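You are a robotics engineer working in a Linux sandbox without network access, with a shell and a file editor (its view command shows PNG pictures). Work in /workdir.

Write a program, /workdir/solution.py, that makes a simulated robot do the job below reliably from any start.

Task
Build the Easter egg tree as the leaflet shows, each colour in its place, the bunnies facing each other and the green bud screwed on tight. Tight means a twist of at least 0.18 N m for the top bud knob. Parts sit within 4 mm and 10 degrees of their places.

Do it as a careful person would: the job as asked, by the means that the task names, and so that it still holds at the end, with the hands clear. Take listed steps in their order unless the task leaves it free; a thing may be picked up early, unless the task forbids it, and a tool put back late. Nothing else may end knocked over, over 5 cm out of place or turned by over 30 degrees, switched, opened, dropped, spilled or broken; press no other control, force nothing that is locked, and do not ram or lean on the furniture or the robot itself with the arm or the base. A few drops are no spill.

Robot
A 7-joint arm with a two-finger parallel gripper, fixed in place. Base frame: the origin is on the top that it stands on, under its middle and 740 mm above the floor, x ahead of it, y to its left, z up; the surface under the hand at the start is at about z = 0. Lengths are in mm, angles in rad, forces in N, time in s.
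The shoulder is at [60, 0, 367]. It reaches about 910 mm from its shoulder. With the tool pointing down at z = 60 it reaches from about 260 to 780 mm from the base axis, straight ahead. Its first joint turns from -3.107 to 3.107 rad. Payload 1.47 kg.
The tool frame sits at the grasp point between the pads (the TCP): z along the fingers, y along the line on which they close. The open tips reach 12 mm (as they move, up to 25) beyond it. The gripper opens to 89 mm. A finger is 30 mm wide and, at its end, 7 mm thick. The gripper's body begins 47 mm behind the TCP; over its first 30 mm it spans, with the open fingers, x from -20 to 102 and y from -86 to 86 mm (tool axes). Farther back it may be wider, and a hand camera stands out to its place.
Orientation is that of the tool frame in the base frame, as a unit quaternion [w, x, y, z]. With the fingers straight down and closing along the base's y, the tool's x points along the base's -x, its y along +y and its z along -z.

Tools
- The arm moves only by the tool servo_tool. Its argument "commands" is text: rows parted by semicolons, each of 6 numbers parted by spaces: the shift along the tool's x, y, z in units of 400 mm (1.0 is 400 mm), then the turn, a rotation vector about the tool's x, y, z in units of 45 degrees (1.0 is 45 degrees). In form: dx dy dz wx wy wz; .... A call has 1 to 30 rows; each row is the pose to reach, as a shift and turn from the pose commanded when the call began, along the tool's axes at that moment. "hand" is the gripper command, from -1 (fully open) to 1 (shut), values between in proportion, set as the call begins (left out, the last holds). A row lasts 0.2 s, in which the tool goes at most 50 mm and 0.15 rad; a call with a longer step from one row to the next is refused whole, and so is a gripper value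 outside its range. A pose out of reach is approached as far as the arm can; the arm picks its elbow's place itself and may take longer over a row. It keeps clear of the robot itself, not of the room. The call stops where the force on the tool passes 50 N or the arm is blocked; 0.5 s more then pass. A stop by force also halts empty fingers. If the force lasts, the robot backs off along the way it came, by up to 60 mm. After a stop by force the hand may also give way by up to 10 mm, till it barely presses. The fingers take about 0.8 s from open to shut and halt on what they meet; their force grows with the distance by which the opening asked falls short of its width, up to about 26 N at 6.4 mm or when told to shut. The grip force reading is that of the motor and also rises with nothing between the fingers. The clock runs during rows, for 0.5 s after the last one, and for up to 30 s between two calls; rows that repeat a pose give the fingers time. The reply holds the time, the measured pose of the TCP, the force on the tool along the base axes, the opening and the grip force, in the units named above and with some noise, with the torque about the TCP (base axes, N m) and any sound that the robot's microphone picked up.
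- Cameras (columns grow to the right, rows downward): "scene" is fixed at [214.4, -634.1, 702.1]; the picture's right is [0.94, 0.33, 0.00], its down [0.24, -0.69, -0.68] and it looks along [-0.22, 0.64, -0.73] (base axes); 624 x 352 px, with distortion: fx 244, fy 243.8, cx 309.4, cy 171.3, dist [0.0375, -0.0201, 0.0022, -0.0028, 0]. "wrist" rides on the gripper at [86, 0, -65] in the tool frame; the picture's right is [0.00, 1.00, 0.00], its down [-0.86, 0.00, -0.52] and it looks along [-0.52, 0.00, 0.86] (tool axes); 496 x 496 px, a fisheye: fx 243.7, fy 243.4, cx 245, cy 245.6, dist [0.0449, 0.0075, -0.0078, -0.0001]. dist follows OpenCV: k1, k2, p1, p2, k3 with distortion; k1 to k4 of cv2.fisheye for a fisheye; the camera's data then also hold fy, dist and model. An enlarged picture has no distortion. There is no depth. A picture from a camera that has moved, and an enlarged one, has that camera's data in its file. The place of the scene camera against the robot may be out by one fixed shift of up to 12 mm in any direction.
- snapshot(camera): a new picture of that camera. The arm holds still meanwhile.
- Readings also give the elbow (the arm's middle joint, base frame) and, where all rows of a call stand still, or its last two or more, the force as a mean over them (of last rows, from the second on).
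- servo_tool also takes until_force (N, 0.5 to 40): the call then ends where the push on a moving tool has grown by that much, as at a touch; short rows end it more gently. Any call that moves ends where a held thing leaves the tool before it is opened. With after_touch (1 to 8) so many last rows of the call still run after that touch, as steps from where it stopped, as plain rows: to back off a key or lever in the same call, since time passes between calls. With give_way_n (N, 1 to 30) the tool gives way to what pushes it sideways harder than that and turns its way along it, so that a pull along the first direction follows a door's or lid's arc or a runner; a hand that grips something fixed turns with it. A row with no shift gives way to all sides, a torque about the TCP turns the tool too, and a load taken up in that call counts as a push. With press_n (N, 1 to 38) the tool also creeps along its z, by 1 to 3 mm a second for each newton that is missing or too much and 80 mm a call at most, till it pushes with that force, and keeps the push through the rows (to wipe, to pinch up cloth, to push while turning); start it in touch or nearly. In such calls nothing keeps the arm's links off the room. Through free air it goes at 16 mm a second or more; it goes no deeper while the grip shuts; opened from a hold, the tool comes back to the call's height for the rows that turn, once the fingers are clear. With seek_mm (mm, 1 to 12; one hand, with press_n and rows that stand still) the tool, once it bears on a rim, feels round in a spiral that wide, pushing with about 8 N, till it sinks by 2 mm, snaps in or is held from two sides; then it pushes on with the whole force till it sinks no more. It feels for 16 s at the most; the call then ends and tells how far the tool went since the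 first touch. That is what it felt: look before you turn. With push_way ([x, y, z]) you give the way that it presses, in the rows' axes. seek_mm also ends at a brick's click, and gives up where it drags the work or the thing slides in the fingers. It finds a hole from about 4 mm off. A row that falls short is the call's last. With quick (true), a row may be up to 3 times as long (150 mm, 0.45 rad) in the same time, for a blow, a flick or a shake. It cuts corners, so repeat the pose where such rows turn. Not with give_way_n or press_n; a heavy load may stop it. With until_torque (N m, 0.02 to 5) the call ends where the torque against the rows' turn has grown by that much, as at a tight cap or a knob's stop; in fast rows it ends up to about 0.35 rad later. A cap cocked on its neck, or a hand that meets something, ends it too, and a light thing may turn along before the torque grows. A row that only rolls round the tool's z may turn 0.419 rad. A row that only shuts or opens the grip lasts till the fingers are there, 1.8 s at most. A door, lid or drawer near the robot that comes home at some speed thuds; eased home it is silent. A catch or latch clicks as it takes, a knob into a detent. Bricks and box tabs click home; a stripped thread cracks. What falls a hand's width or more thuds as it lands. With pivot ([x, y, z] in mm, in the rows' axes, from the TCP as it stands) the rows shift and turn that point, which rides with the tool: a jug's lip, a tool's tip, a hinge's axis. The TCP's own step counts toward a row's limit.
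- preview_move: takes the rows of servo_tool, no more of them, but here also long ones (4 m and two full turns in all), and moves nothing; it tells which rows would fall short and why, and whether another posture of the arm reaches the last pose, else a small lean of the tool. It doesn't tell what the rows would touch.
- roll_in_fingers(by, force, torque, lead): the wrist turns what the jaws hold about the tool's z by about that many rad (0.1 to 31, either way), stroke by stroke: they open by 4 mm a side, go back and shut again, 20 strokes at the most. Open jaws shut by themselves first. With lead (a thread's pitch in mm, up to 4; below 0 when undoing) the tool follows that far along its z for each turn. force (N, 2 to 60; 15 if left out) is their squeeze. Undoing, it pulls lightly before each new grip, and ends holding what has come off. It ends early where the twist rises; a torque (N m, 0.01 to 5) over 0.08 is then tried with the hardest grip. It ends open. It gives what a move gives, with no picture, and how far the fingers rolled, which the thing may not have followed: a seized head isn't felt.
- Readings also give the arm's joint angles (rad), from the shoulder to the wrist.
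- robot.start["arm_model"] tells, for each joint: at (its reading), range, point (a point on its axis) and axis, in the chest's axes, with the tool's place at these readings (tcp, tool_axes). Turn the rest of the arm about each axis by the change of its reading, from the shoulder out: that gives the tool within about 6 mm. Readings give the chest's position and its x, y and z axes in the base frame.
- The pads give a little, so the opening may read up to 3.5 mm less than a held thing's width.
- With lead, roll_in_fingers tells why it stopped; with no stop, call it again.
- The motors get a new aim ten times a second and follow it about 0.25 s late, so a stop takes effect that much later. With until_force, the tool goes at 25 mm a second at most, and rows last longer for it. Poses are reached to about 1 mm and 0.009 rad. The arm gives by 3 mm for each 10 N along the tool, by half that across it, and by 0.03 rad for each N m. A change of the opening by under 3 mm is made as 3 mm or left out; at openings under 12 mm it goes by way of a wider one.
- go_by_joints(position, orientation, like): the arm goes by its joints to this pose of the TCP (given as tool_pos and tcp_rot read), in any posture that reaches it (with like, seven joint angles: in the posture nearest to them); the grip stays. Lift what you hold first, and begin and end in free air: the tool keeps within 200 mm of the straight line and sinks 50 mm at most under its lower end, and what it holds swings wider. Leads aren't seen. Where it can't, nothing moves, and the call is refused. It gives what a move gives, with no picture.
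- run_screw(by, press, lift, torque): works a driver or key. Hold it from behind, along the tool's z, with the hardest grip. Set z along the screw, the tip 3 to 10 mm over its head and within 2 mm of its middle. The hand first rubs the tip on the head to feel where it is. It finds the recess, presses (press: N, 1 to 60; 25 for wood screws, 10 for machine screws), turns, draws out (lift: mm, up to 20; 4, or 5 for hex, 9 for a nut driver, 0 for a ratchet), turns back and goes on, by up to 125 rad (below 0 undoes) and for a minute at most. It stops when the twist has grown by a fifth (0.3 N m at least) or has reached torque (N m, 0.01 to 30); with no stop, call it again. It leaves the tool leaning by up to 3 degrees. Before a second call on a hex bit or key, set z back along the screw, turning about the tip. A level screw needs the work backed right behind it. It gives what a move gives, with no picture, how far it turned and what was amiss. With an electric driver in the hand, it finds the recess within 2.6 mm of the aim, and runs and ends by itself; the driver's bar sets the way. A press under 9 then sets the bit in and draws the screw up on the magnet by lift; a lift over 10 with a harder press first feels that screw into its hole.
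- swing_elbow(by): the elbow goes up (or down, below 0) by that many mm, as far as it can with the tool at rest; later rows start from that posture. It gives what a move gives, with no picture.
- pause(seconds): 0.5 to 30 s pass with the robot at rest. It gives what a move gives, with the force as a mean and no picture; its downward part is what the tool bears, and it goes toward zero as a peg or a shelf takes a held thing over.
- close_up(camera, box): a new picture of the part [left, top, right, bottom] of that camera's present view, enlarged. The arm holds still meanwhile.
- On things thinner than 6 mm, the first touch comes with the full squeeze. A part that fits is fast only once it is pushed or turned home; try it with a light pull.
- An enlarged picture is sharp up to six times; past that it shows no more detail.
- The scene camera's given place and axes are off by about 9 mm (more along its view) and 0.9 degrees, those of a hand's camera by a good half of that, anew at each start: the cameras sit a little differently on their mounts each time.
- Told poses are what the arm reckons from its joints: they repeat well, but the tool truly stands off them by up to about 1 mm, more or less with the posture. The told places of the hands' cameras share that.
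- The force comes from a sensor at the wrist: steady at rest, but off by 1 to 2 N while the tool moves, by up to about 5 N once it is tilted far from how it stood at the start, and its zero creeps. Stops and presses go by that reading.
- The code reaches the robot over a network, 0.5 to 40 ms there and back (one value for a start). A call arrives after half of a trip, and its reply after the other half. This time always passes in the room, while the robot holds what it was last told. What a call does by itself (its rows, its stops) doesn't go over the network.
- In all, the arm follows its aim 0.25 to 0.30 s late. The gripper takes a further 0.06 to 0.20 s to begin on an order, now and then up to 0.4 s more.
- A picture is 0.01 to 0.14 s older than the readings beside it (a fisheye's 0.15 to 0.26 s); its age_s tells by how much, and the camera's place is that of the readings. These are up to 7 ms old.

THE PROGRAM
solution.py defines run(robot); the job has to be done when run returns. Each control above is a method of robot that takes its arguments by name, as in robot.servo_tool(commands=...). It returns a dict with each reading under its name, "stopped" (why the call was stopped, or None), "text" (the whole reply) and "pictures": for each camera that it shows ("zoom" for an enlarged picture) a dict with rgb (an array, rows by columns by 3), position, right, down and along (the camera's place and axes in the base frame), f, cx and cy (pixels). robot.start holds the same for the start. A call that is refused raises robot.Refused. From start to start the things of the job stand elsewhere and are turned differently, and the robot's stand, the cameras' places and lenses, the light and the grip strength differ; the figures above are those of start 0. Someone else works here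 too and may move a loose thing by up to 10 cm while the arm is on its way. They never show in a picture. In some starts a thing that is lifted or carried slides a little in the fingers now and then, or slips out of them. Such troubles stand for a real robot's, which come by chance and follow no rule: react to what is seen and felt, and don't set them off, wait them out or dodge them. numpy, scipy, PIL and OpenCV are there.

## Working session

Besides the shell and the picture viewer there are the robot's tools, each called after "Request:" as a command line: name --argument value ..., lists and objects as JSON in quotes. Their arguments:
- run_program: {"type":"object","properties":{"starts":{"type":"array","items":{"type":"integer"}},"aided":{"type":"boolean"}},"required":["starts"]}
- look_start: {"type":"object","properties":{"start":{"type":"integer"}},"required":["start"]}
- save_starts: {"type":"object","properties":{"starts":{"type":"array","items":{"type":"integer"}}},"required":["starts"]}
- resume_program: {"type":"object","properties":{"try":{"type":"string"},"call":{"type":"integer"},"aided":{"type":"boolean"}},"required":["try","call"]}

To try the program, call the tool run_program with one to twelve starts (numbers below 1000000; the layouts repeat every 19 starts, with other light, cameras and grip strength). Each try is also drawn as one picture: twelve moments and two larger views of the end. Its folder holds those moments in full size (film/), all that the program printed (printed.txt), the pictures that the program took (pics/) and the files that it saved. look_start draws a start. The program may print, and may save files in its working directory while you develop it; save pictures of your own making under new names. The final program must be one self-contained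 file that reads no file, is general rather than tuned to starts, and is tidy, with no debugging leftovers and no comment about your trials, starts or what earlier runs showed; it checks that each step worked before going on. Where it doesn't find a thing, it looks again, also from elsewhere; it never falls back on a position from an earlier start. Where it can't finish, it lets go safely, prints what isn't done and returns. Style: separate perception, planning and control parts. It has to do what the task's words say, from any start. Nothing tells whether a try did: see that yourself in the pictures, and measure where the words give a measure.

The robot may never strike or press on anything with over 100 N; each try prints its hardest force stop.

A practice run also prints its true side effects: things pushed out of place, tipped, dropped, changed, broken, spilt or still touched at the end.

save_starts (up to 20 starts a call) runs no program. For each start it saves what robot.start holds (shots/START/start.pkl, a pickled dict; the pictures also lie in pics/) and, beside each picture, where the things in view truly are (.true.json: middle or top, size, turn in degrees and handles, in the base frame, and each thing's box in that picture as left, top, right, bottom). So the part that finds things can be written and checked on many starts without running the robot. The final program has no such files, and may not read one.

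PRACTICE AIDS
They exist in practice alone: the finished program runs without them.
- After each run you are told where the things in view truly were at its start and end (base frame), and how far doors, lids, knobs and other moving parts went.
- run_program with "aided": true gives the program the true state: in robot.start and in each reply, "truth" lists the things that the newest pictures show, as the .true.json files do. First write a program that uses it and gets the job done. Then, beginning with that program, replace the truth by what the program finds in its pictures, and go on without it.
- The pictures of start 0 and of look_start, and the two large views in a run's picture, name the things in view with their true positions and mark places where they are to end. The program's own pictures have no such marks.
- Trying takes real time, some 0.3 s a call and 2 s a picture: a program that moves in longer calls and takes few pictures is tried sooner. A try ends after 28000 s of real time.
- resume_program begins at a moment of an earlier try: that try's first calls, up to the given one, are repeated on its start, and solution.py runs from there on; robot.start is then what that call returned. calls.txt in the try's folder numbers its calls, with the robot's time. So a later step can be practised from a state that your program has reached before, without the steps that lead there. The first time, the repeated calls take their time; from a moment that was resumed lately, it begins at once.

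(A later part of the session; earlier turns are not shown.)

View /workdir/tmp/sc0.png

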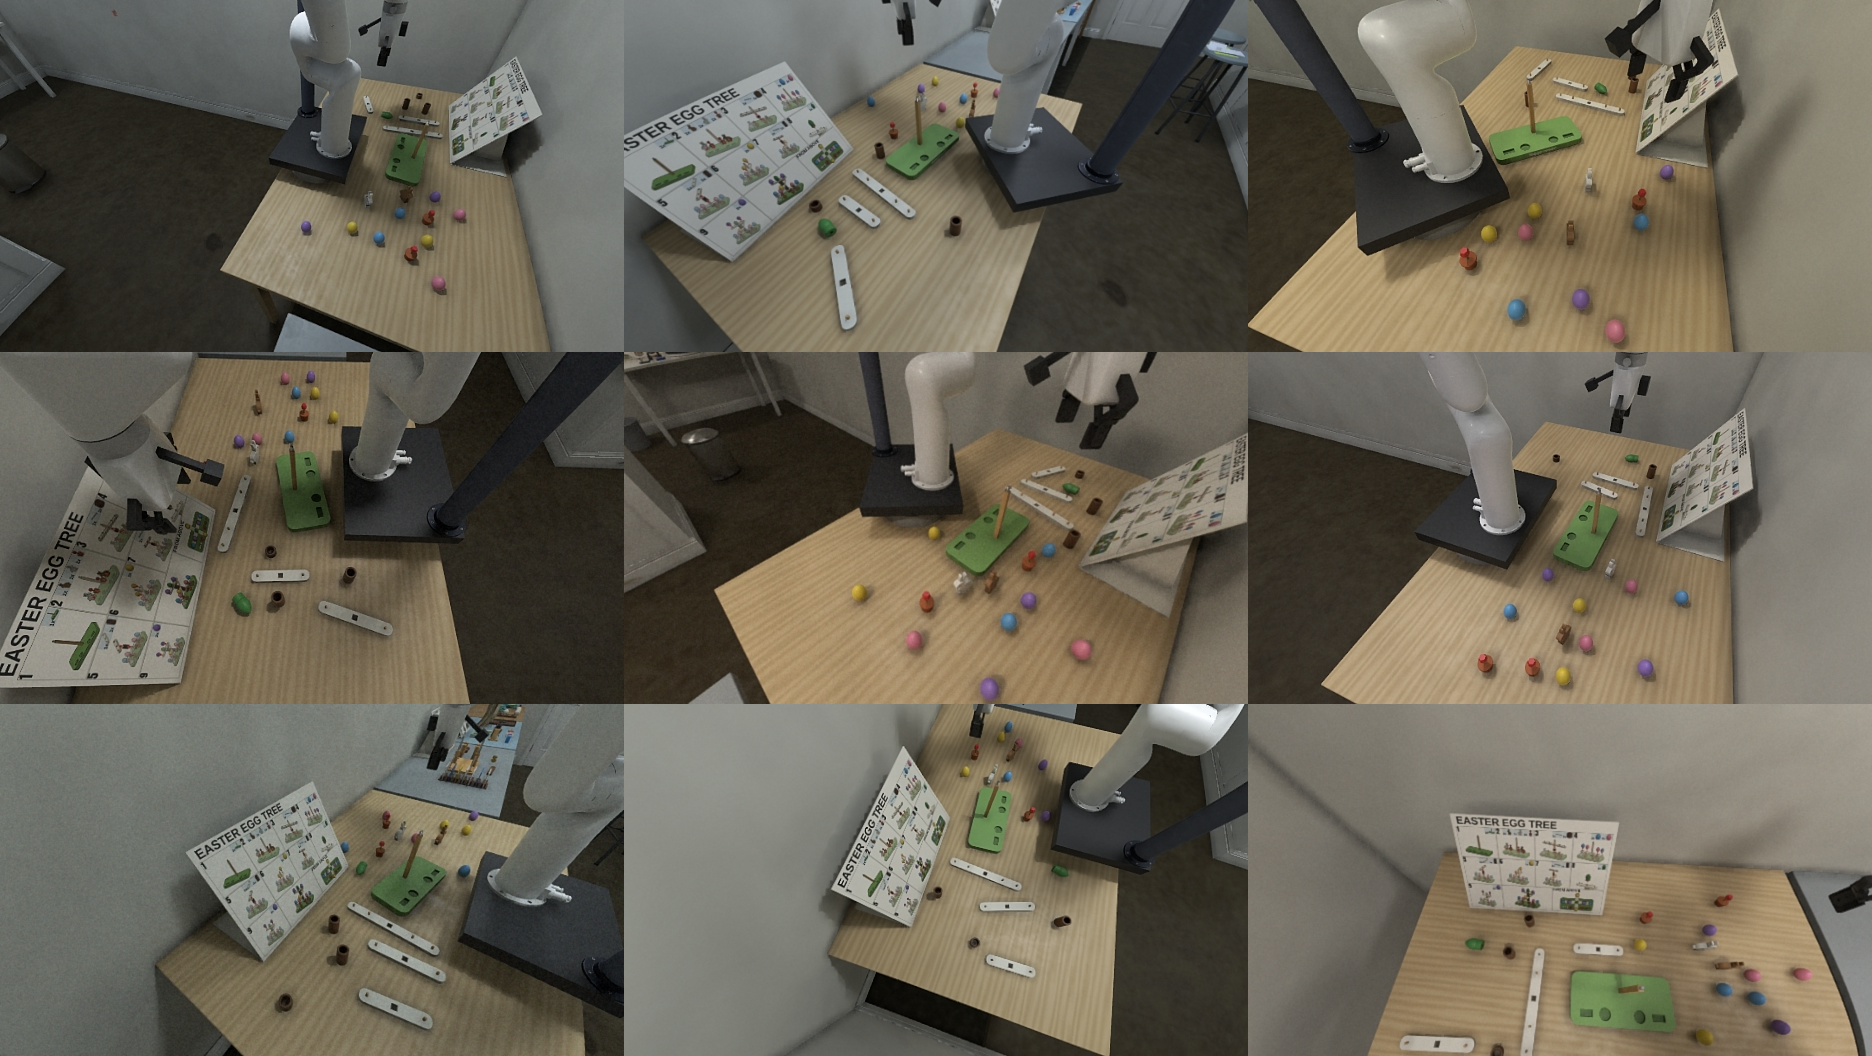

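View /workdir/tmp/sc1.png

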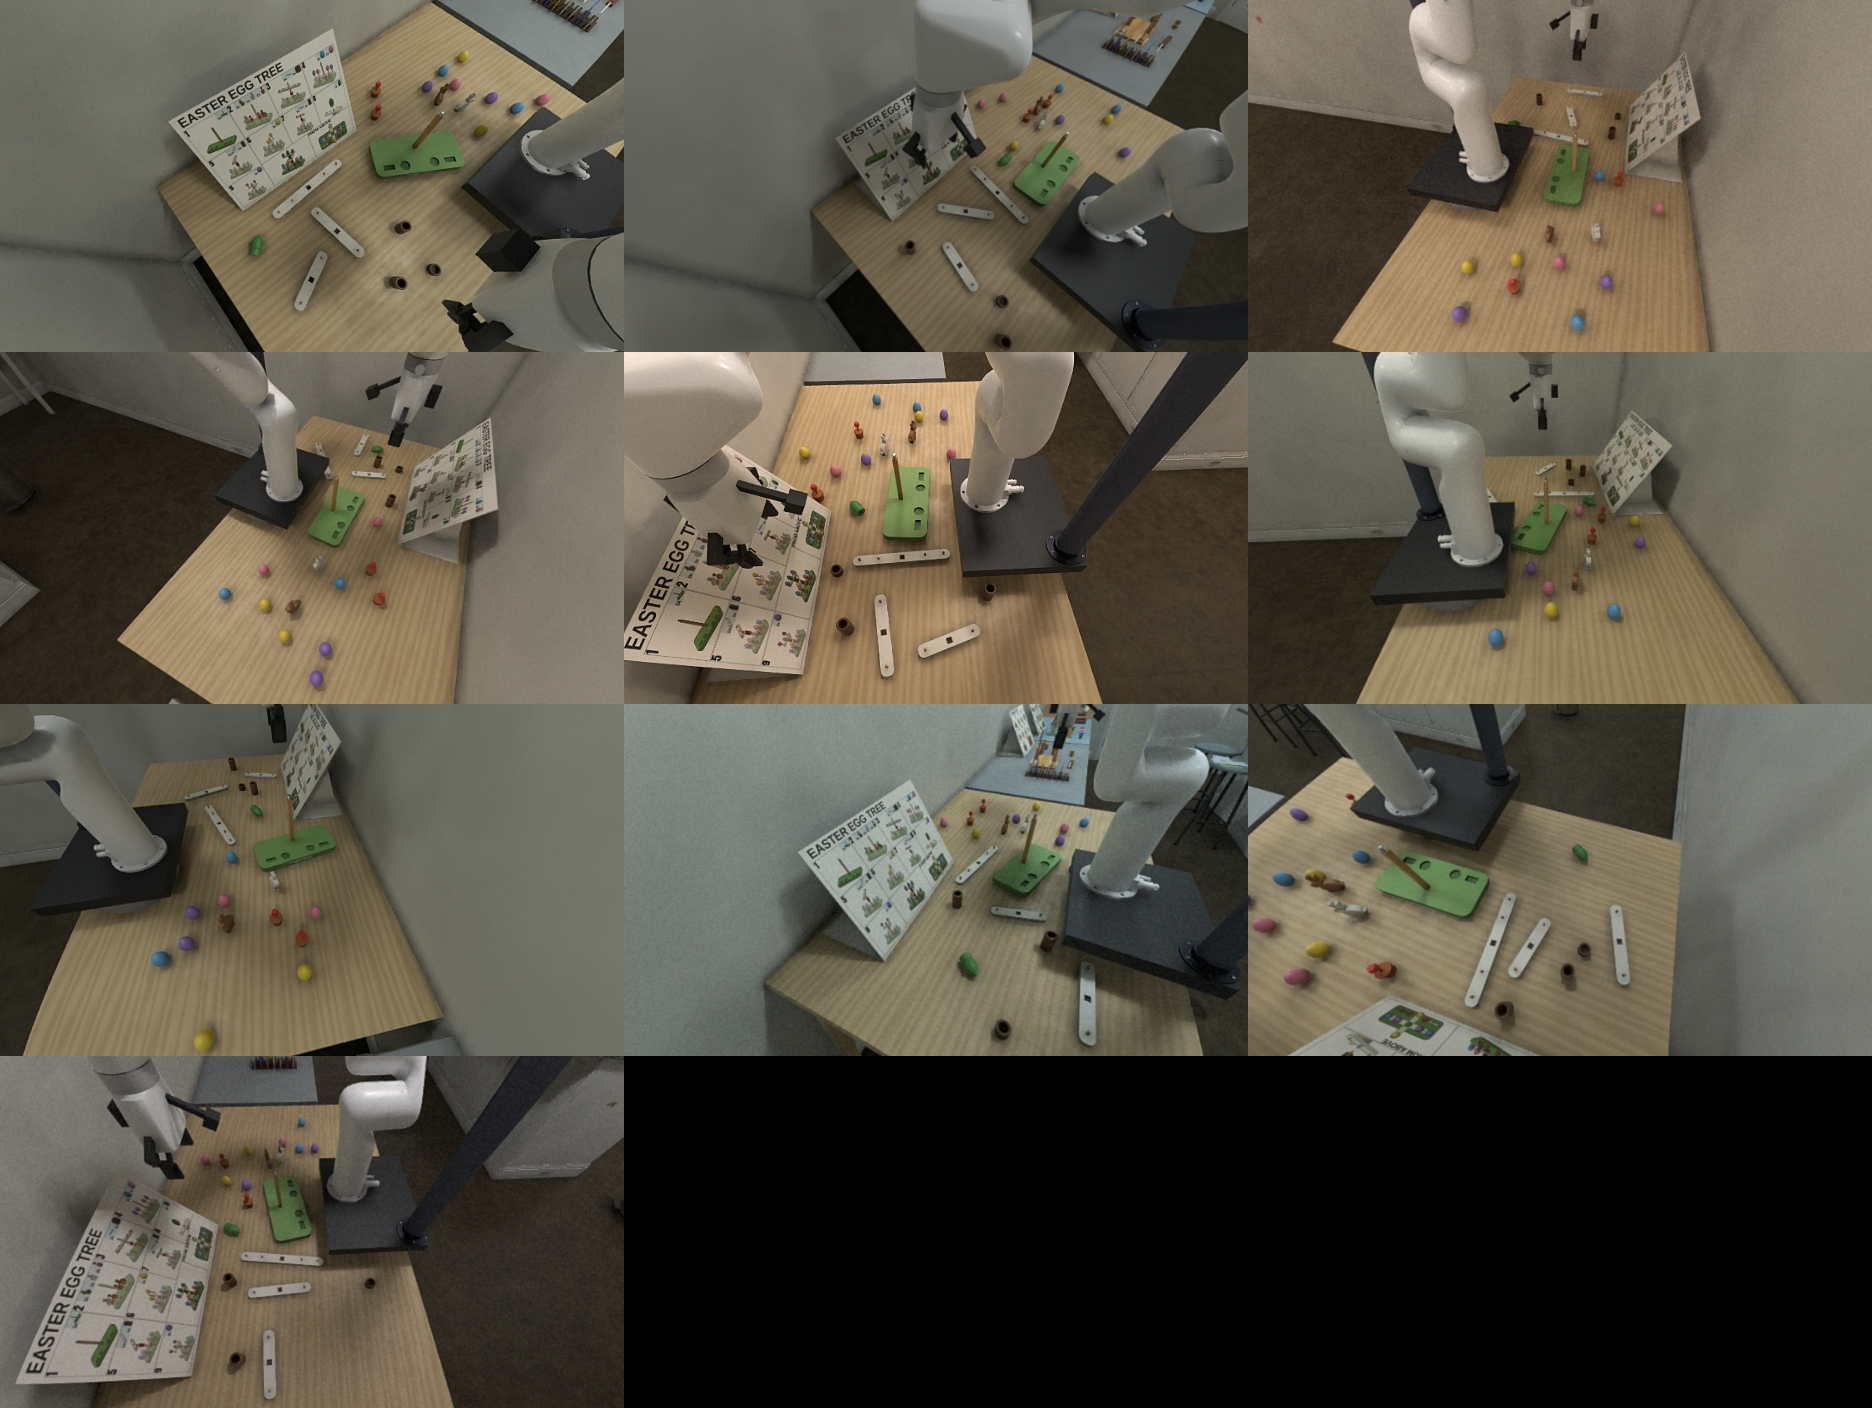

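View /workdir/tmp/wr0.png

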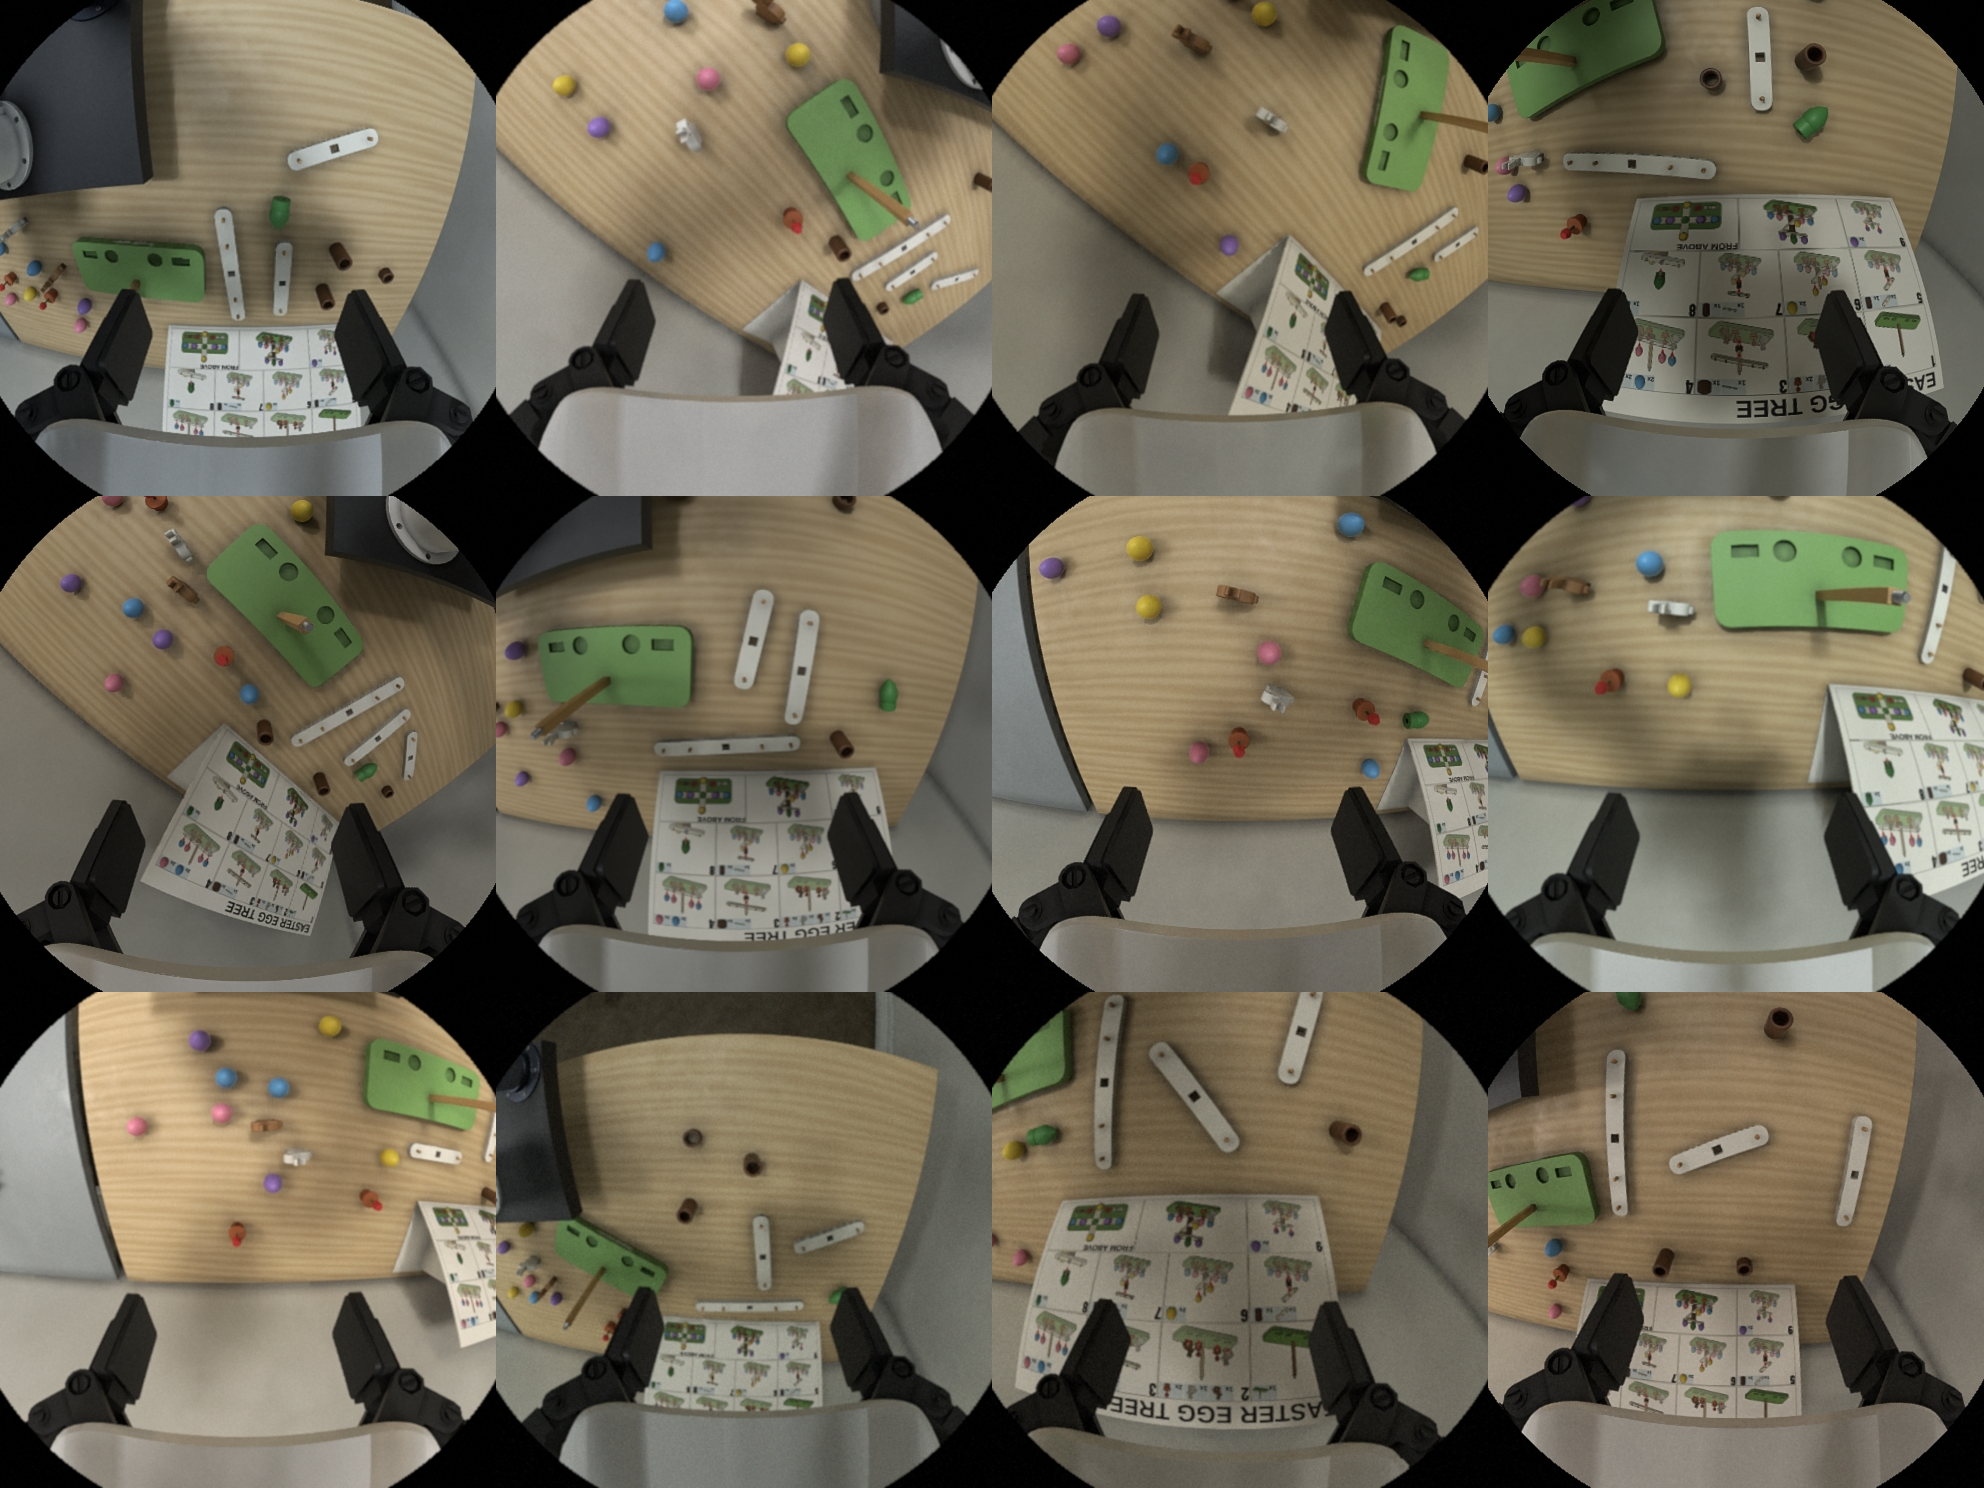

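```bash
cd /workdir; cat > solution.py <<'E'
import numpy as np, pickle
from scipy.spatial.transform import Rotation as Rot
def Rq(q): return Rot.from_quat([q[1],q[2],q[3],q[0]]).as_matrix()
def run(robot):
    print(robot.start.keys())
    print(robot.start.get('truth'))
    print([a for a in dir(robot) if not a.startswith('_')])
    r=robot.servo_tool(commands="0.1 0 0 0 0 0;0.2 0 0 0 0 0;0.2 0 0 0 0 0")
    print(r['text']); print(r.keys(), r['pictures'].keys())
    r=robot.close_up(camera='scene',box=[0,100,220,352])
    r=robot.snapshot(camera='wrist')
    print(r['text'])
    for box in ([120,200,440,460],[130,220,250,340],[230,220,350,340],[330,220,450,340]):
        r=robot.close_up(camera='wrist',box=box)
        print(r['text']); print({k:(v.shape if k=='rgb' else v) for k,v in r['pictures']['zoom'].items()})
E
python3 - <<'E'
import pickle,numpy as np
from scipy.spatial.transform import Rotation as Rot
np.set_printoptions(precision=3,suppress=True)
for s in range(19):
    st=pickle.load(open(f'/workdir/shots/{s}/start.pkl','rb'))
    q=st['tcp_rot'];R=Rot.from_quat([q[1],q[2],q[3],q[0]]).as_matrix()
    w=st['pictures']['wrist']
    print(s,R.T@(w['position']-st['tool_pos']),R.T@w['right'],R.T@w['along'],w['f'],w['fy'],w['cx'],w['cy'],w['dist'])
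E
```

```text
0 [ 86.501   0.627 -64.4  ] [0.001 1.    0.001] [-0.517  0.     0.856] 243.7 243.4 245.0 245.6 [ 0.045  0.007 -0.008 -0.   ]
1 [ 87.574   0.625 -63.875] [ 0.001  1.    -0.   ] [-0.516  0.001  0.857] 243.7 243.4 245.0 245.6 [ 0.045  0.007 -0.008 -0.   ]
2 [ 86.9   0.1 -64.3] [ 0.001  1.    -0.001] [-0.517  0.001  0.856] 243.7 243.4 245.0 245.6 [ 0.045  0.007 -0.008 -0.   ]
3 [ 85.7  -0.2 -64.5] [0.001 1.    0.001] [-0.518 -0.     0.855] 243.7 243.4 245.0 245.6 [ 0.045  0.007 -0.008 -0.   ]
4 [ 86.799  -0.774 -64.4  ] [ 0.001  1.    -0.001] [-0.516  0.001  0.856] 243.7 243.4 245.0 245.6 [ 0.045  0.007 -0.008 -0.   ]
5 [ 86.5    -0.629 -64.299] [ 0.001  1.    -0.   ] [-0.518  0.001  0.856] 243.7 243.4 245.0 245.6 [ 0.045  0.007 -0.008 -0.   ]
6 [ 86.8     0.271 -64.501] [-0.     1.    -0.003] [-0.517  0.003  0.856] 243.7 243.4 245.0 245.6 [ 0.045  0.007 -0.008 -0.   ]
7 [ 86.7   0.6 -64.5] [-0.001  1.     0.   ] [-0.518 -0.001  0.855] 243.7 243.4 245.0 245.6 [ 0.045  0.007 -0.008 -0.   ]
8 [ 86.628  -0.1   -64.027] [0.    1.    0.001] [-0.517 -0.001  0.856] 243.7 243.4 245.0 245.6 [ 0.045  0.007 -0.008 -0.   ]
9 [ 87.1    -0.174 -64.4  ] [0.002 1.    0.002] [-0.518 -0.     0.856] 243.7 243.4 245.0 245.6 [ 0.045  0.007 -0.008 -0.   ]
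10 [ 86.371   0.329 -64.672] [-0.001  1.     0.001] [-0.515 -0.001  0.857] 243.7 243.4 245.0 245.6 [ 0.045  0.007 -0.008 -0.   ]
11 [ 87.3    -0.072 -64.1  ] [ 0.  1. -0.] [-0.516  0.     0.857] 243.7 243.4 245.0 245.6 [ 0.045  0.007 -0.008 -0.   ]
12 [ 85.8   0.1 -64.6] [ 0.  1. -0.] [-0.517  0.     0.856] 243.7 243.4 245.0 245.6 [ 0.045  0.007 -0.008 -0.   ]
13 [ 86.9    -0.274 -64.6  ] [0.002 1.    0.   ] [-0.517  0.001  0.856] 243.7 243.4 245.0 245.6 [ 0.045  0.007 -0.008 -0.   ]
14 [ 86.4  -0.6 -64.3] [-0.001  1.    -0.001] [-0.518  0.001  0.856] 243.7 243.4 245.0 245.6 [ 0.045  0.007 -0.008 -0.   ]
15 [ 86.098  -0.872 -64.2  ] [ 0.001  1.    -0.001] [-0.517  0.001  0.856] 243.7 243.4 245.0 245.6 [ 0.045  0.007 -0.008 -0.   ]
16 [ 86.5    -0.201 -64.2  ] [ 0.002  1.    -0.   ] [-0.517  0.001  0.856] 243.7 243.4 245.0 245.6 [ 0.045  0.007 -0.008 -0.   ]
17 [ 85.701   0.329 -64.4  ] [-0.     1.    -0.001] [-0.518  0.001  0.855] 243.7 243.4 245.0 245.6 [ 0.045  0.007 -0.008 -0.   ]
18 [ 86.201   0.498 -64.901] [-0.001  1.     0.   ] [-0.519 -0.001  0.855] 243.7 243.4 245.0 245.6 [ 0.045  0.007 -0.008 -0.   ]
```

Request:
run_program --starts '[3]' --aided true

```text
start 3: the program ran to its end; ended at 1 s after 7 calls; force stops 0; side effects: none; picture: runs/003_start3/film.png
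truly, at the start (base frame, mm): tree stand middle [249.0, 32.0, 97.0], turned -78.0 degrees; short trunk sleeve middle [321.0, 229.0, 11.0], turned 100.0 degrees; long branch middle [432.0, 109.0, 12.0], turned 83.0 degrees; painted egg middle [401.0, -152.0, 21.0], turned -104.0 degrees; painted egg middle [332.0, -451.0, 21.0], turned 93.0 degrees; painted egg middle [299.0, -166.0, 21.0], turned 178.0 degrees; painted egg middle [288.0, -376.0, 21.0], turned -58.0 degrees; long trunk sleeve middle [289.0, 353.0, 25.0], turned -103.0 degrees; medium branch middle [110.0, 385.0, 12.0], turned -17.0 degrees; painted egg middle [221.0, -376.0, 21.0], turned -24.0 degrees; painted egg middle [156.0, -260.0, 21.0], turned -32.0 degrees; long trunk sleeve middle [121.0, 290.0, 25.0], turned -20.0 degrees; short branch middle [291.0, 291.0, 12.0], turned 3.0 degrees; painted egg middle [239.0, -465.0, 21.0], turned 150.0 degrees; painted egg middle [457.0, -140.0, 21.0], turned -77.0 degrees; wooden bunny middle [399.0, -79.0, 38.0], turned -107.0 degrees
truly, at the end (base frame, mm): tree stand middle [249.0, 32.0, 97.0], turned -78.0 degrees; short trunk sleeve middle [321.0, 229.0, 11.0], turned 100.0 degrees; long branch middle [432.0, 109.0, 12.0], turned 83.0 degrees; painted egg middle [401.0, -152.0, 21.0], turned -104.0 degrees; painted egg middle [332.0, -451.0, 21.0], turned 93.0 degrees; painted egg middle [299.0, -166.0, 21.0], turned 178.0 degrees; painted egg middle [288.0, -376.0, 21.0], turned -58.0 degrees; long trunk sleeve middle [289.0, 353.0, 25.0], turned -103.0 degrees; medium branch middle [110.0, 385.0, 12.0], turned -17.0 degrees; painted egg middle [221.0, -376.0, 21.0], turned -24.0 degrees; painted egg middle [156.0, -260.0, 21.0], turned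 -32.0 degrees; long trunk sleeve middle [121.0, 290.0, 25.0], turned -20.0 degrees; short branch middle [291.0, 291.0, 12.0], turned 3.0 degrees; painted egg middle [239.0, -465.0, 21.0], turned 150.0 degrees; painted egg middle [457.0, -140.0, 21.0], turned -77.0 degrees; wooden bunny middle [399.0, -79.0, 38.0], turned -107.0 degrees
ort branch', 'centre': [291.0, 291.0, 12.0], 'size': [144.0, 28.0, 23.0], 'yaw': 3.0, 'tilt': 0, 'foot_top_z': [0.0, 23.0]}, {'name': 'painted egg', 'centre': [239.0, -465.0, 21.0], 'size': [32.0, 32.0, 41.0], 'yaw': 150.0, 'tilt': 0, 'foot_top_z': [0.0, 41.0]}, {'name': 'painted egg', 'centre': [457.0, -140.0, 21.0], 'size': [32.0, 32.0, 41.0], 'yaw': -77.0, 'tilt': 0, 'foot_top_z': [0.0, 41.0]}, {'name': 'wooden bunny', 'centre': [399.0, -79.0, 38.0], 'size': [51.0, 14.0, 76.0], 'yaw': -107.0, 'tilt': 0, 'foot_top_z': [0.0, 76.0]}]
['Refused', 'start']
clock: 1.2
tool_pos: [367.8, 255.1, 289.1]
tcp_rot: [0.001, 0.0, 1.0, 0.0]
contact_force: [0.0, -0.1, 0.1]
ft_torque: [0.01, 0.0, -0.01]
finger_gap: 88.7
grip_force: 0.2
joint angles: [0.527, -0.19, 0.161, 2.356, 0.035, 0.972, -2.478]
elbow: [51.9, 5.0, 665.1]
joints allow a turn about the tool's z of: [6.109, -0.524]
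chest position: [-0.2, 0.0, 367.0]
chest axes: [[1.0, 0.0, 0.0], [0.0, 1.0, 0.0], [0.0, 0.0, 1.0]]
dict_keys(['stopped', 'text', 'clock', 'tool_pos', 'tcp_rot', 'contact_force', 'ft_torque', 'finger_gap', 'grip_force', 'joint angles', 'elbow', "joints allow a turn about the tool's z of", 'chest position', 'chest axes', 'truth', 'pictures']) dict_keys([])
taken
0.70 times; it has an f, cx and cy of its own
{'position': array([282.4, 255.2, 353.5]), 'right': array([-3.e-04,  1.e+00, -8.e-04]), 'down': array([8.548e-01, 7.000e-04, 5.189e-01]), 'along': array([ 5.189e-01, -5.000e-04, -8.548e-01]), 'f': 171.6, 'cx': 127.8, 'cy': 127.8, 'age_s': 0.188, 'rgb': (496, 496, 3)}
3.70 times; it has an f, cx and cy of its own
{'position': array([282.5, 255.2, 353.5]), 'right': array([-3.e-04,  1.e+00, -9.e-04]), 'down': array([8.549e-01, 7.000e-04, 5.187e-01]), 'along': array([ 5.187e-01, -6.000e-04, -8.549e-01]), 'f': 901.1, 'cx': 476.5, 'cy': 102.7, 'age_s': 0.162, 'rgb': (496, 496, 3)}
3.76 times; it has an f, cx and cy of its own
{'position': array([282.5, 255.2, 353.5]), 'right': array([-2.e-04,  1.e+00, -9.e-04]), 'down': array([8.550e-01, 7.000e-04, 5.186e-01]), 'along': array([ 5.186e-01, -6.000e-04, -8.550e-01]), 'f': 915.5, 'cx': 58.7, 'cy': 101.9, 'age_s': 0.192, 'rgb': (496, 496, 3)}
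2.66 times; it has an f, cx and cy of its own
{'position': array([282.5, 255.2, 353.5]), 'right': array([-2.e-04,  1.e+00, -9.e-04]), 'down': array([8.550e-01, 7.000e-04, 5.185e-01]), 'along': array([ 5.185e-01, -6.000e-04, -8.550e-01]), 'f': 647.2, 'cx': -234.8, 'cy': 122.4, 'age_s': 0.188, 'rgb': (496, 496, 3)}
```

```bash
cd /workdir; ls -R runs/003_start3; cat runs/003_start3/calls.txt; python3 - <<'E'
import cv2,numpy as np,glob
fs=sorted(glob.glob('/workdir/runs/003_start3/pics/*zoom*.png'))
print(fs)
ims=[cv2.imread(f) for f in fs]
print([i.shape for i in ims])
L=[cv2.resize(cv2.rotate(i,cv2.ROTATE_180),None,fx=1.3,fy=1.3,interpolation=cv2.INTER_CUBIC) for i in ims[2:]][::-1]
cv2.imwrite('/workdir/tmp/a.png',np.hstack(L))
E
```

```text
runs/003_start3:
calls.txt
film
film.png
pics
printed.txt
solution.py

runs/003_start3/film:
00_0s.png
01_0s.png
02_0s.png
03_0s.png
04_0s.png
05_0s.png
06_1s.png
07_1s.png
08_1s.png
09_1s.png
10_1s.png
11_1s.png

runs/003_start3/pics:
000_scene.json
000_scene.png
000_wrist.json
000_wrist.png
002_zoom.json
002_zoom.png
003_wrist.json
003_wrist.png
004_zoom.json
004_zoom.png
005_zoom.json
005_zoom.png
006_zoom.json
006_zoom.png
007_zoom.json
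007_zoom.png
1 1.2 s servo_tool
2 1.2 s close_up
3 1.2 s snapshot
4 1.3 s close_up
5 1.3 s close_up
6 1.4 s close_up
7 1.4 s close_up
['/workdir/runs/003_start3/pics/002_zoom.png', '/workdir/runs/003_start3/pics/004_zoom.png', '/workdir/runs/003_start3/pics/005_zoom.png', '/workdir/runs/003_start3/pics/006_zoom.png', '/workdir/runs/003_start3/pics/007_zoom.png']
[(350, 624, 3), (496, 496, 3), (496, 496, 3), (496, 496, 3), (496, 496, 3)]
```

View /workdir/tmp/a.png

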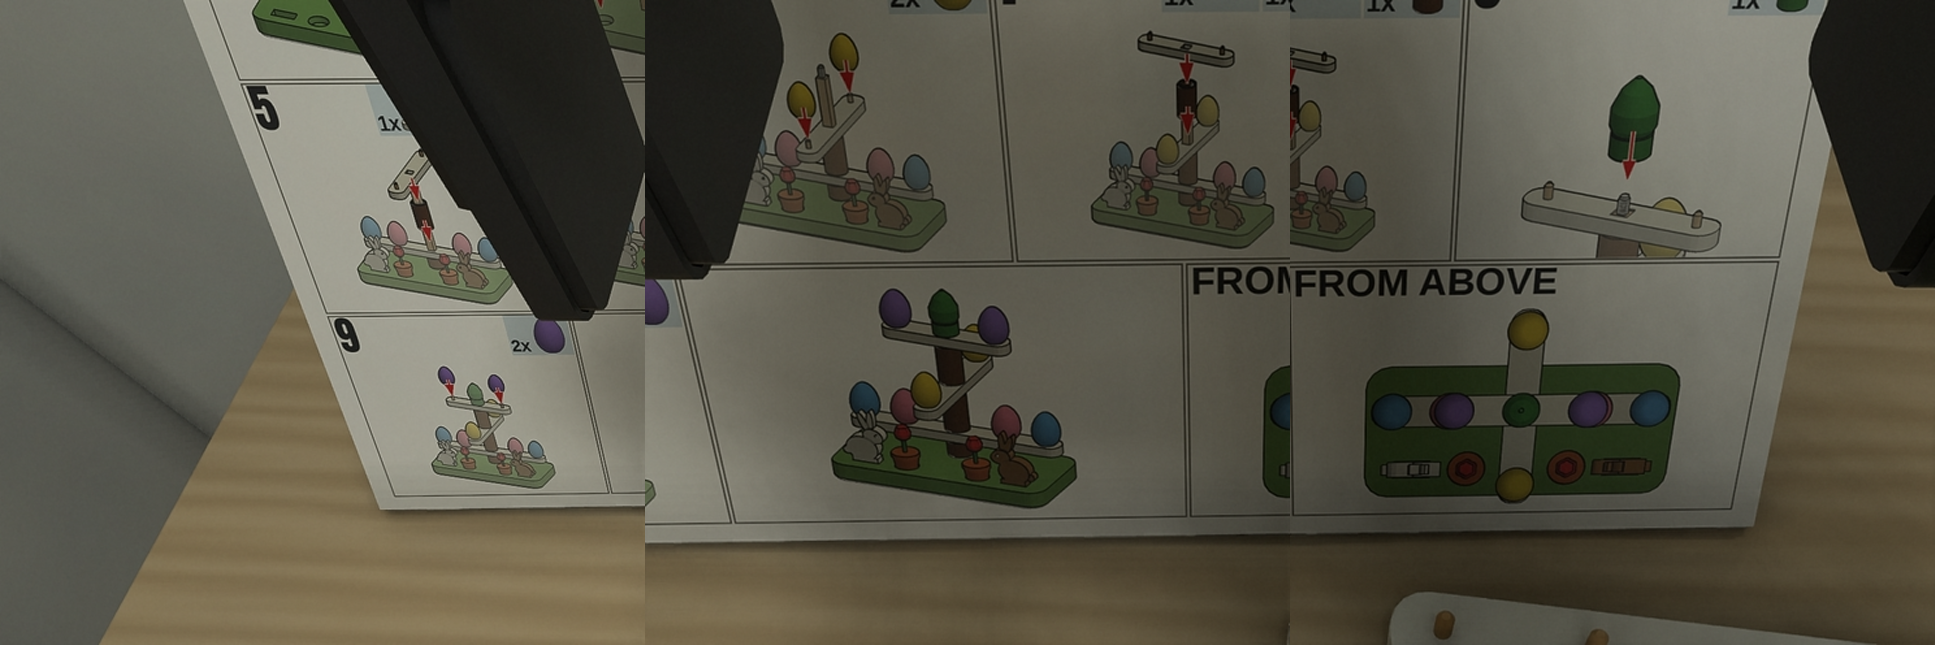

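View /workdir/runs/003_start3/film.png

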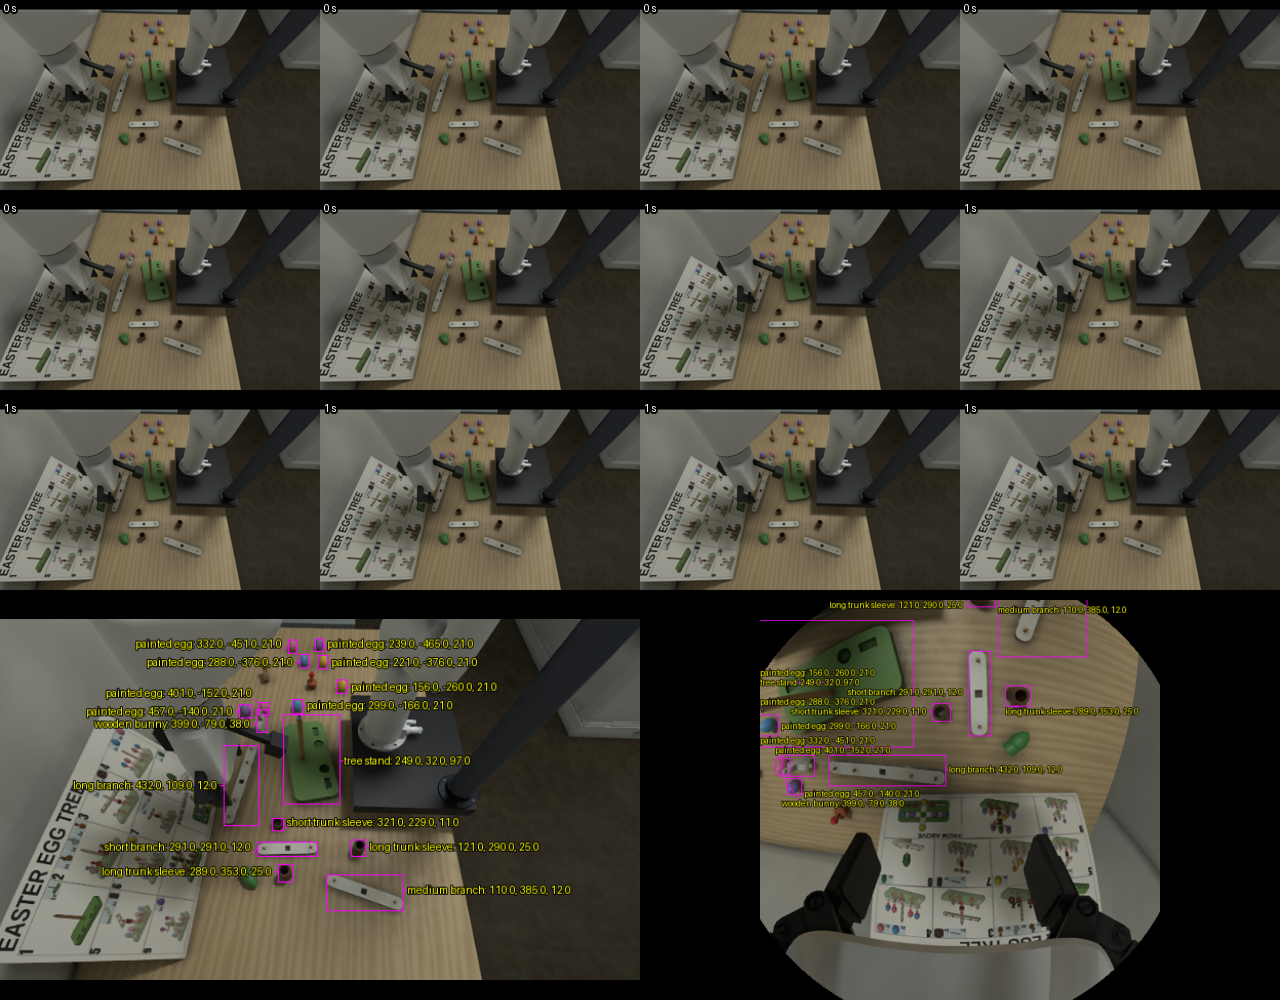

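```bash
cd /workdir; cat > dev/base.py <<'E'
import numpy as np, pickle, cv2, time
from scipy.spatial.transform import Rotation as Rot
def Rq(q): return Rot.from_quat([q[1],q[2],q[3],q[0]]).as_matrix()
def qR(R):
    q=Rot.from_matrix(R).as_quat(); return [float(q[3]),float(q[0]),float(q[1]),float(q[2])]
DOWN=np.diag([-1.,1,-1])
def Rz(a): return Rot.from_euler('z',a,degrees=True).as_matrix()
def Ry(a): return Rot.from_euler('y',a,degrees=True).as_matrix()
def Rx(a): return Rot.from_euler('x',a,degrees=True).as_matrix()
def ori(yaw,tilt=0,roll=0): return Rz(yaw)@DOWN@Ry(tilt)@Rx(roll)
class A:
    def __init__(s,robot):
        s.r=robot; s.last=robot.start; s.p=np.array(s.last['tool_pos']); s.R=Rq(s.last['tcp_rot']); s.log=[]
    def rows(s,p,R,step=45,rstep=0.14,n=None):
        d=s.R.T@(np.array(p)-s.p); w=Rot.from_matrix(s.R.T@R).as_rotvec()
        n=n or int(max(1,np.ceil(np.linalg.norm(d)/step),np.ceil(np.linalg.norm(w)/rstep)))
        return [np.r_[d*k/n/400,w*k/n/(np.pi/4)] for k in range(1,n+1)]
    def txt(s,rows): return ';'.join(' '.join('%.6f'%v for v in r) for r in rows)
    def move(s,p,R,step=45,hold=1,**kw):
        rows=s.rows(p,R,step); rows+= [rows[-1]]*hold
        r=s.r.servo_tool(commands=s.txt(rows),**kw); s.last=r
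        s.p=np.array(p,float); s.R=R
        e=np.array(r['tool_pos'])-s.p
        if r['stopped'] or np.linalg.norm(e)>2: print('move',np.round(p),'err',e.round(1),r['stopped'],r['text'][:300]); s.p=np.array(r['tool_pos']); s.R=Rq(r['tcp_rot'])
        return r
    def prev(s,p,R,n=1): return s.r.preview_move(commands=s.txt(s.rows(p,R,n=n)))
    def keep(s,tag,pic): s.log.append(dict(tag=tag,pic=pic,pos=s.last['tool_pos'],rot=s.last['tcp_rot'],q=s.last['joint angles'],gap=s.last['finger_gap']))
    def snap(s,tag,cam='wrist'):
        r=s.r.snapshot(camera=cam); s.keep(tag,r['pictures'][cam]); return r['pictures'][cam]
    def zoom(s,tag,box,cam='wrist'):
        r=s.r.close_up(camera=cam,box=[int(b) for b in box]); s.keep(tag,r['pictures']['zoom']); return r['pictures']['zoom']
    def pix(s,P):
        c=s.p+s.R@np.array([86.5,0,-64.4]); Rc=s.R@np.array([[0,1,0],[-.856,0,-.517],[-.517,0,.856]]).T
        v=Rc.T@(np.array(P)-c); th=np.arctan2(np.hypot(v[0],v[1]),v[2]); r=243.7*th*(1+.0449*th**2+.0075*th**4-.0078*th**6)
        return np.array([245,245.6])+r*v[:2]/(np.hypot(v[0],v[1])+1e-9), np.linalg.norm(v)
    def zoomat(s,tag,P,size):
        u,d=s.pix(P); h=max(42,243.7*size/d/2); return s.zoom(tag,np.clip([u[0]-h,u[1]-h,u[0]+h,u[1]+h],0,496))
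    def lookat(s,P,dist,yaw,tilt):
        R=ori(yaw,tilt); c=np.array(P)-dist*(R@np.array([-.517,0,.856])); return s.move(c-R@np.array([86.5,0,-64.4]),R)
    def save(s): pickle.dump(s.log,open('log.pkl','wb'))
E
cat dev/base.py > solution.py; cat >> solution.py <<'E'
def run(robot):
    t0=time.time()
    a=A(robot)
    a.zoom('leaf',[200,100,290,165],'scene'); a.zoom('leaf',[280,105,372,168],'scene');a.zoom('leaf',[200,150,372,220],'scene')
    S=np.array([257,323,16.])
    a.move([380,200,330],ori(0))
    for yaw,tilt,dist in ((0,31,330),(40,10,330),(90,20,330),(170,20,330),(100,-5,400),(0,-5,400),(-60,15,350)):
        a.lookat(S+[0,0,30],dist,yaw,tilt)
        a.snap('stand'); a.zoom('stand',[125,125,365,365])
        for P in (S+[-30,65,0],S+[-30,-65,0]): a.zoomat('holes',P,130)
        a.zoomat('post',S+[20,0,165],70)
    print(time.time()-t0)
    a.move([380,200,330],ori(0))
    for yaw,tilt in ((0,31),(0,0),(0,-25)):
        a.lookat([405,82,38],260,yaw,tilt); a.snap('bunny'); a.zoomat('bunny',[405,82,38],100); a.zoomat('egg',[457,44,20],60)
    a.move([380,200,330],ori(0))
    for yaw,tilt in ((0,31),(0,0)):
        a.lookat([380,377,10],240,yaw,tilt); a.snap('br'); a.zoomat('br',[380,377,10],160); a.zoomat('br',[380,377,10],50); a.zoomat('br',[380,377+58,10],50)
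    for yaw,tilt in ((50,31),(50,0)):
        a.lookat([300,600,10],300,yaw,tilt); a.snap('sl'); a.zoomat('sl',[352,628,25],70); a.zoomat('br',[247,549,10],260)
    a.save(); print(time.time()-t0)
E
```

```text
(no output)
```

Request:
run_program --starts '[8]'

```text
start 8: the program ran to its end; ended at 29 s after 78 calls; force stops 0; side effects: none; picture: runs/004_start8/film.png
truly, at the start (base frame, mm): tree stand middle [257.0, 323.0, 97.0], turned -90.0 degrees; short trunk sleeve middle [131.0, 621.0, 11.0], turned 82.0 degrees; long branch middle [247.0, 549.0, 12.0], turned -2.0 degrees; painted egg middle [338.0, -39.0, 21.0], turned -2.0 degrees; painted egg middle [349.0, -181.0, 21.0], turned 81.0 degrees; painted egg middle [283.0, -31.0, 21.0], turned 151.0 degrees; painted egg middle [299.0, 48.0, 21.0], turned 27.0 degrees; long trunk sleeve middle [352.0, 628.0, 25.0], turned -77.0 degrees; medium branch middle [142.0, 767.0, 12.0], turned -89.0 degrees; painted egg middle [191.0, 126.0, 21.0], turned -137.0 degrees; painted egg middle [399.0, 256.0, 21.0], turned -59.0 degrees; long trunk sleeve middle [448.0, 584.0, 25.0], turned -17.0 degrees; short branch middle [380.0, 377.0, 12.0], turned -90.0 degrees; painted egg middle [457.0, 44.0, 21.0], turned -152.0 degrees; painted egg middle [222.0, -70.0, 21.0], turned 38.0 degrees; wooden bunny middle [405.0, 82.0, 38.0], turned -86.0 degrees
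truly, at the end (base frame, mm): tree stand middle [257.0, 323.0, 97.0], turned -90.0 degrees; short trunk sleeve middle [131.0, 621.0, 11.0], turned 82.0 degrees; long branch middle [247.0, 549.0, 12.0], turned -2.0 degrees; painted egg middle [338.0, -39.0, 21.0], turned -2.0 degrees; painted egg middle [349.0, -181.0, 21.0], turned 81.0 degrees; painted egg middle [283.0, -31.0, 21.0], turned 151.0 degrees; painted egg middle [299.0, 48.0, 21.0], turned 27.0 degrees; long trunk sleeve middle [352.0, 628.0, 25.0], turned -77.0 degrees; medium branch middle [142.0, 767.0, 12.0], turned -89.0 degrees; painted egg middle [191.0, 126.0, 21.0], turned -137.0 degrees; painted egg middle [399.0, 256.0, 21.0], turned -59.0 degrees; long trunk sleeve middle [448.0, 584.0, 25.0], turned -17.0 degrees; short branch middle [380.0, 377.0, 12.0], turned -90.0 degrees; painted egg middle [457.0, 44.0, 21.0], turned -152.0 degrees; painted egg middle [222.0, -70.0, 21.0], turned 38.0 degrees; wooden bunny middle [405.0, 82.0, 38.0], turned -86.0 degrees
a
move [282. 181. 312.] err [-1.3 -1.2 -1.4] None clock: 11.0
tool_pos: [280.7, 179.9, 311.1]
tcp_rot: [-0.031, 0.765, -0.643, -0.034]
contact_force: [-0.1, 0.1, 0.4]
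ft_torque: [-0.03, -0.02, 0.0]
finger_gap: 88.8
grip_force: 0.0
joint angles: [-0.993, -1.684, 0.862, 2.546, 1.096, 2.096, 0.944]
elbow: [-66.9, 268.8, 368.2]
joints allow a turn abou
move [113. 323. 312.] err [ 66.7 -56.    0.3] None clock: 13.4
tool_pos: [179.6, 267.0, 312.8]
tcp_rot: [0.041, -0.336, 0.941, 0.014]
contact_force: [0.0, -0.2, 0.2]
ft_torque: [0.04, -0.01, 0.0]
finger_gap: 88.8
grip_force: 0.1
joint angles: [-0.75, -2.021, 0.723, 2.519, 1.197, 2.353, 2.388]
elbow: [-122.0, 217.0, 275.2]
out of reach, approached as
move [242. 349. 298.] err [-38.1 -50.1   9.2] None clock: 15.2
tool_pos: [203.7, 299.2, 306.8]
tcp_rot: [-0.023, -0.011, 0.999, 0.036]
contact_force: [-0.1, 0.1, 0.4]
ft_torque: [-0.03, -0.03, 0.0]
finger_gap: 88.8
grip_force: 0.1
joint angles: [-0.853, -1.908, 0.817, 2.405, 1.307, 2.372, 3.061]
elbow: [-101.0, 243.1, 304.0]
out of reach, approached
16.51244306564331
move [295.  82. 161.] err [47.7  0.3 25.9] None clock: 21.4
tool_pos: [342.4, 82.3, 187.0]
tcp_rot: [0.056, -0.001, 0.998, 0.0]
contact_force: [0.1, -0.2, 0.1]
ft_torque: [0.02, 0.02, 0.0]
finger_gap: 88.8
grip_force: 0.1
joint angles: [-1.018, -1.752, 1.323, 2.798, 1.47, 1.735, 2.482]
elbow: [-49.0, 273.9, 327.0]
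out of reach, approached as far 
move [420. 377. 150.] err [ -8.4 -32.8  33.3] None clock: 24.9
tool_pos: [412.0, 344.2, 183.6]
tcp_rot: [-0.219, 0.0, 0.976, -0.001]
contact_force: [0.0, 0.2, 0.8]
ft_torque: [-0.05, -0.06, 0.01]
finger_gap: 88.8
grip_force: 0.1
joint angles: [-1.578, -1.653, 1.316, 1.642, 1.602, 2.272, 3.065]
elbow: [112.9, 292.9, 356.1]
out of reach, approached as
move [342. 377. 151.] err [ 58.6 -28.6  28.3] None clock: 25.7
tool_pos: [401.0, 348.4, 179.3]
tcp_rot: [-0.194, -0.005, 0.981, 0.002]
contact_force: [-0.4, 0.6, 0.5]
ft_torque: [-0.1, -0.1, 0.03]
finger_gap: 88.8
grip_force: 0.1
joint angles: [-1.496, -1.665, 1.321, 1.723, 1.6, 2.222, 3.061]
elbow: [89.1, 295.9, 353.1]
out of reach, approached as f
move [326. 631. 210.] err [  66.5 -251.5  -27. ] None clock: 26.5
tool_pos: [392.4, 379.4, 183.3]
tcp_rot: [-0.198, -0.055, 0.979, -0.015]
contact_force: [-0.3, 0.6, 0.4]
ft_torque: [-0.08, -0.06, 0.02]
finger_gap: 88.8
grip_force: 0.1
joint angles: [-1.496, -1.635, 1.326, 1.611, 1.588, 2.215, 3.063]
elbow: [88.9, 296.0, 361.1]
out of reach, approached
27.640084981918335
```

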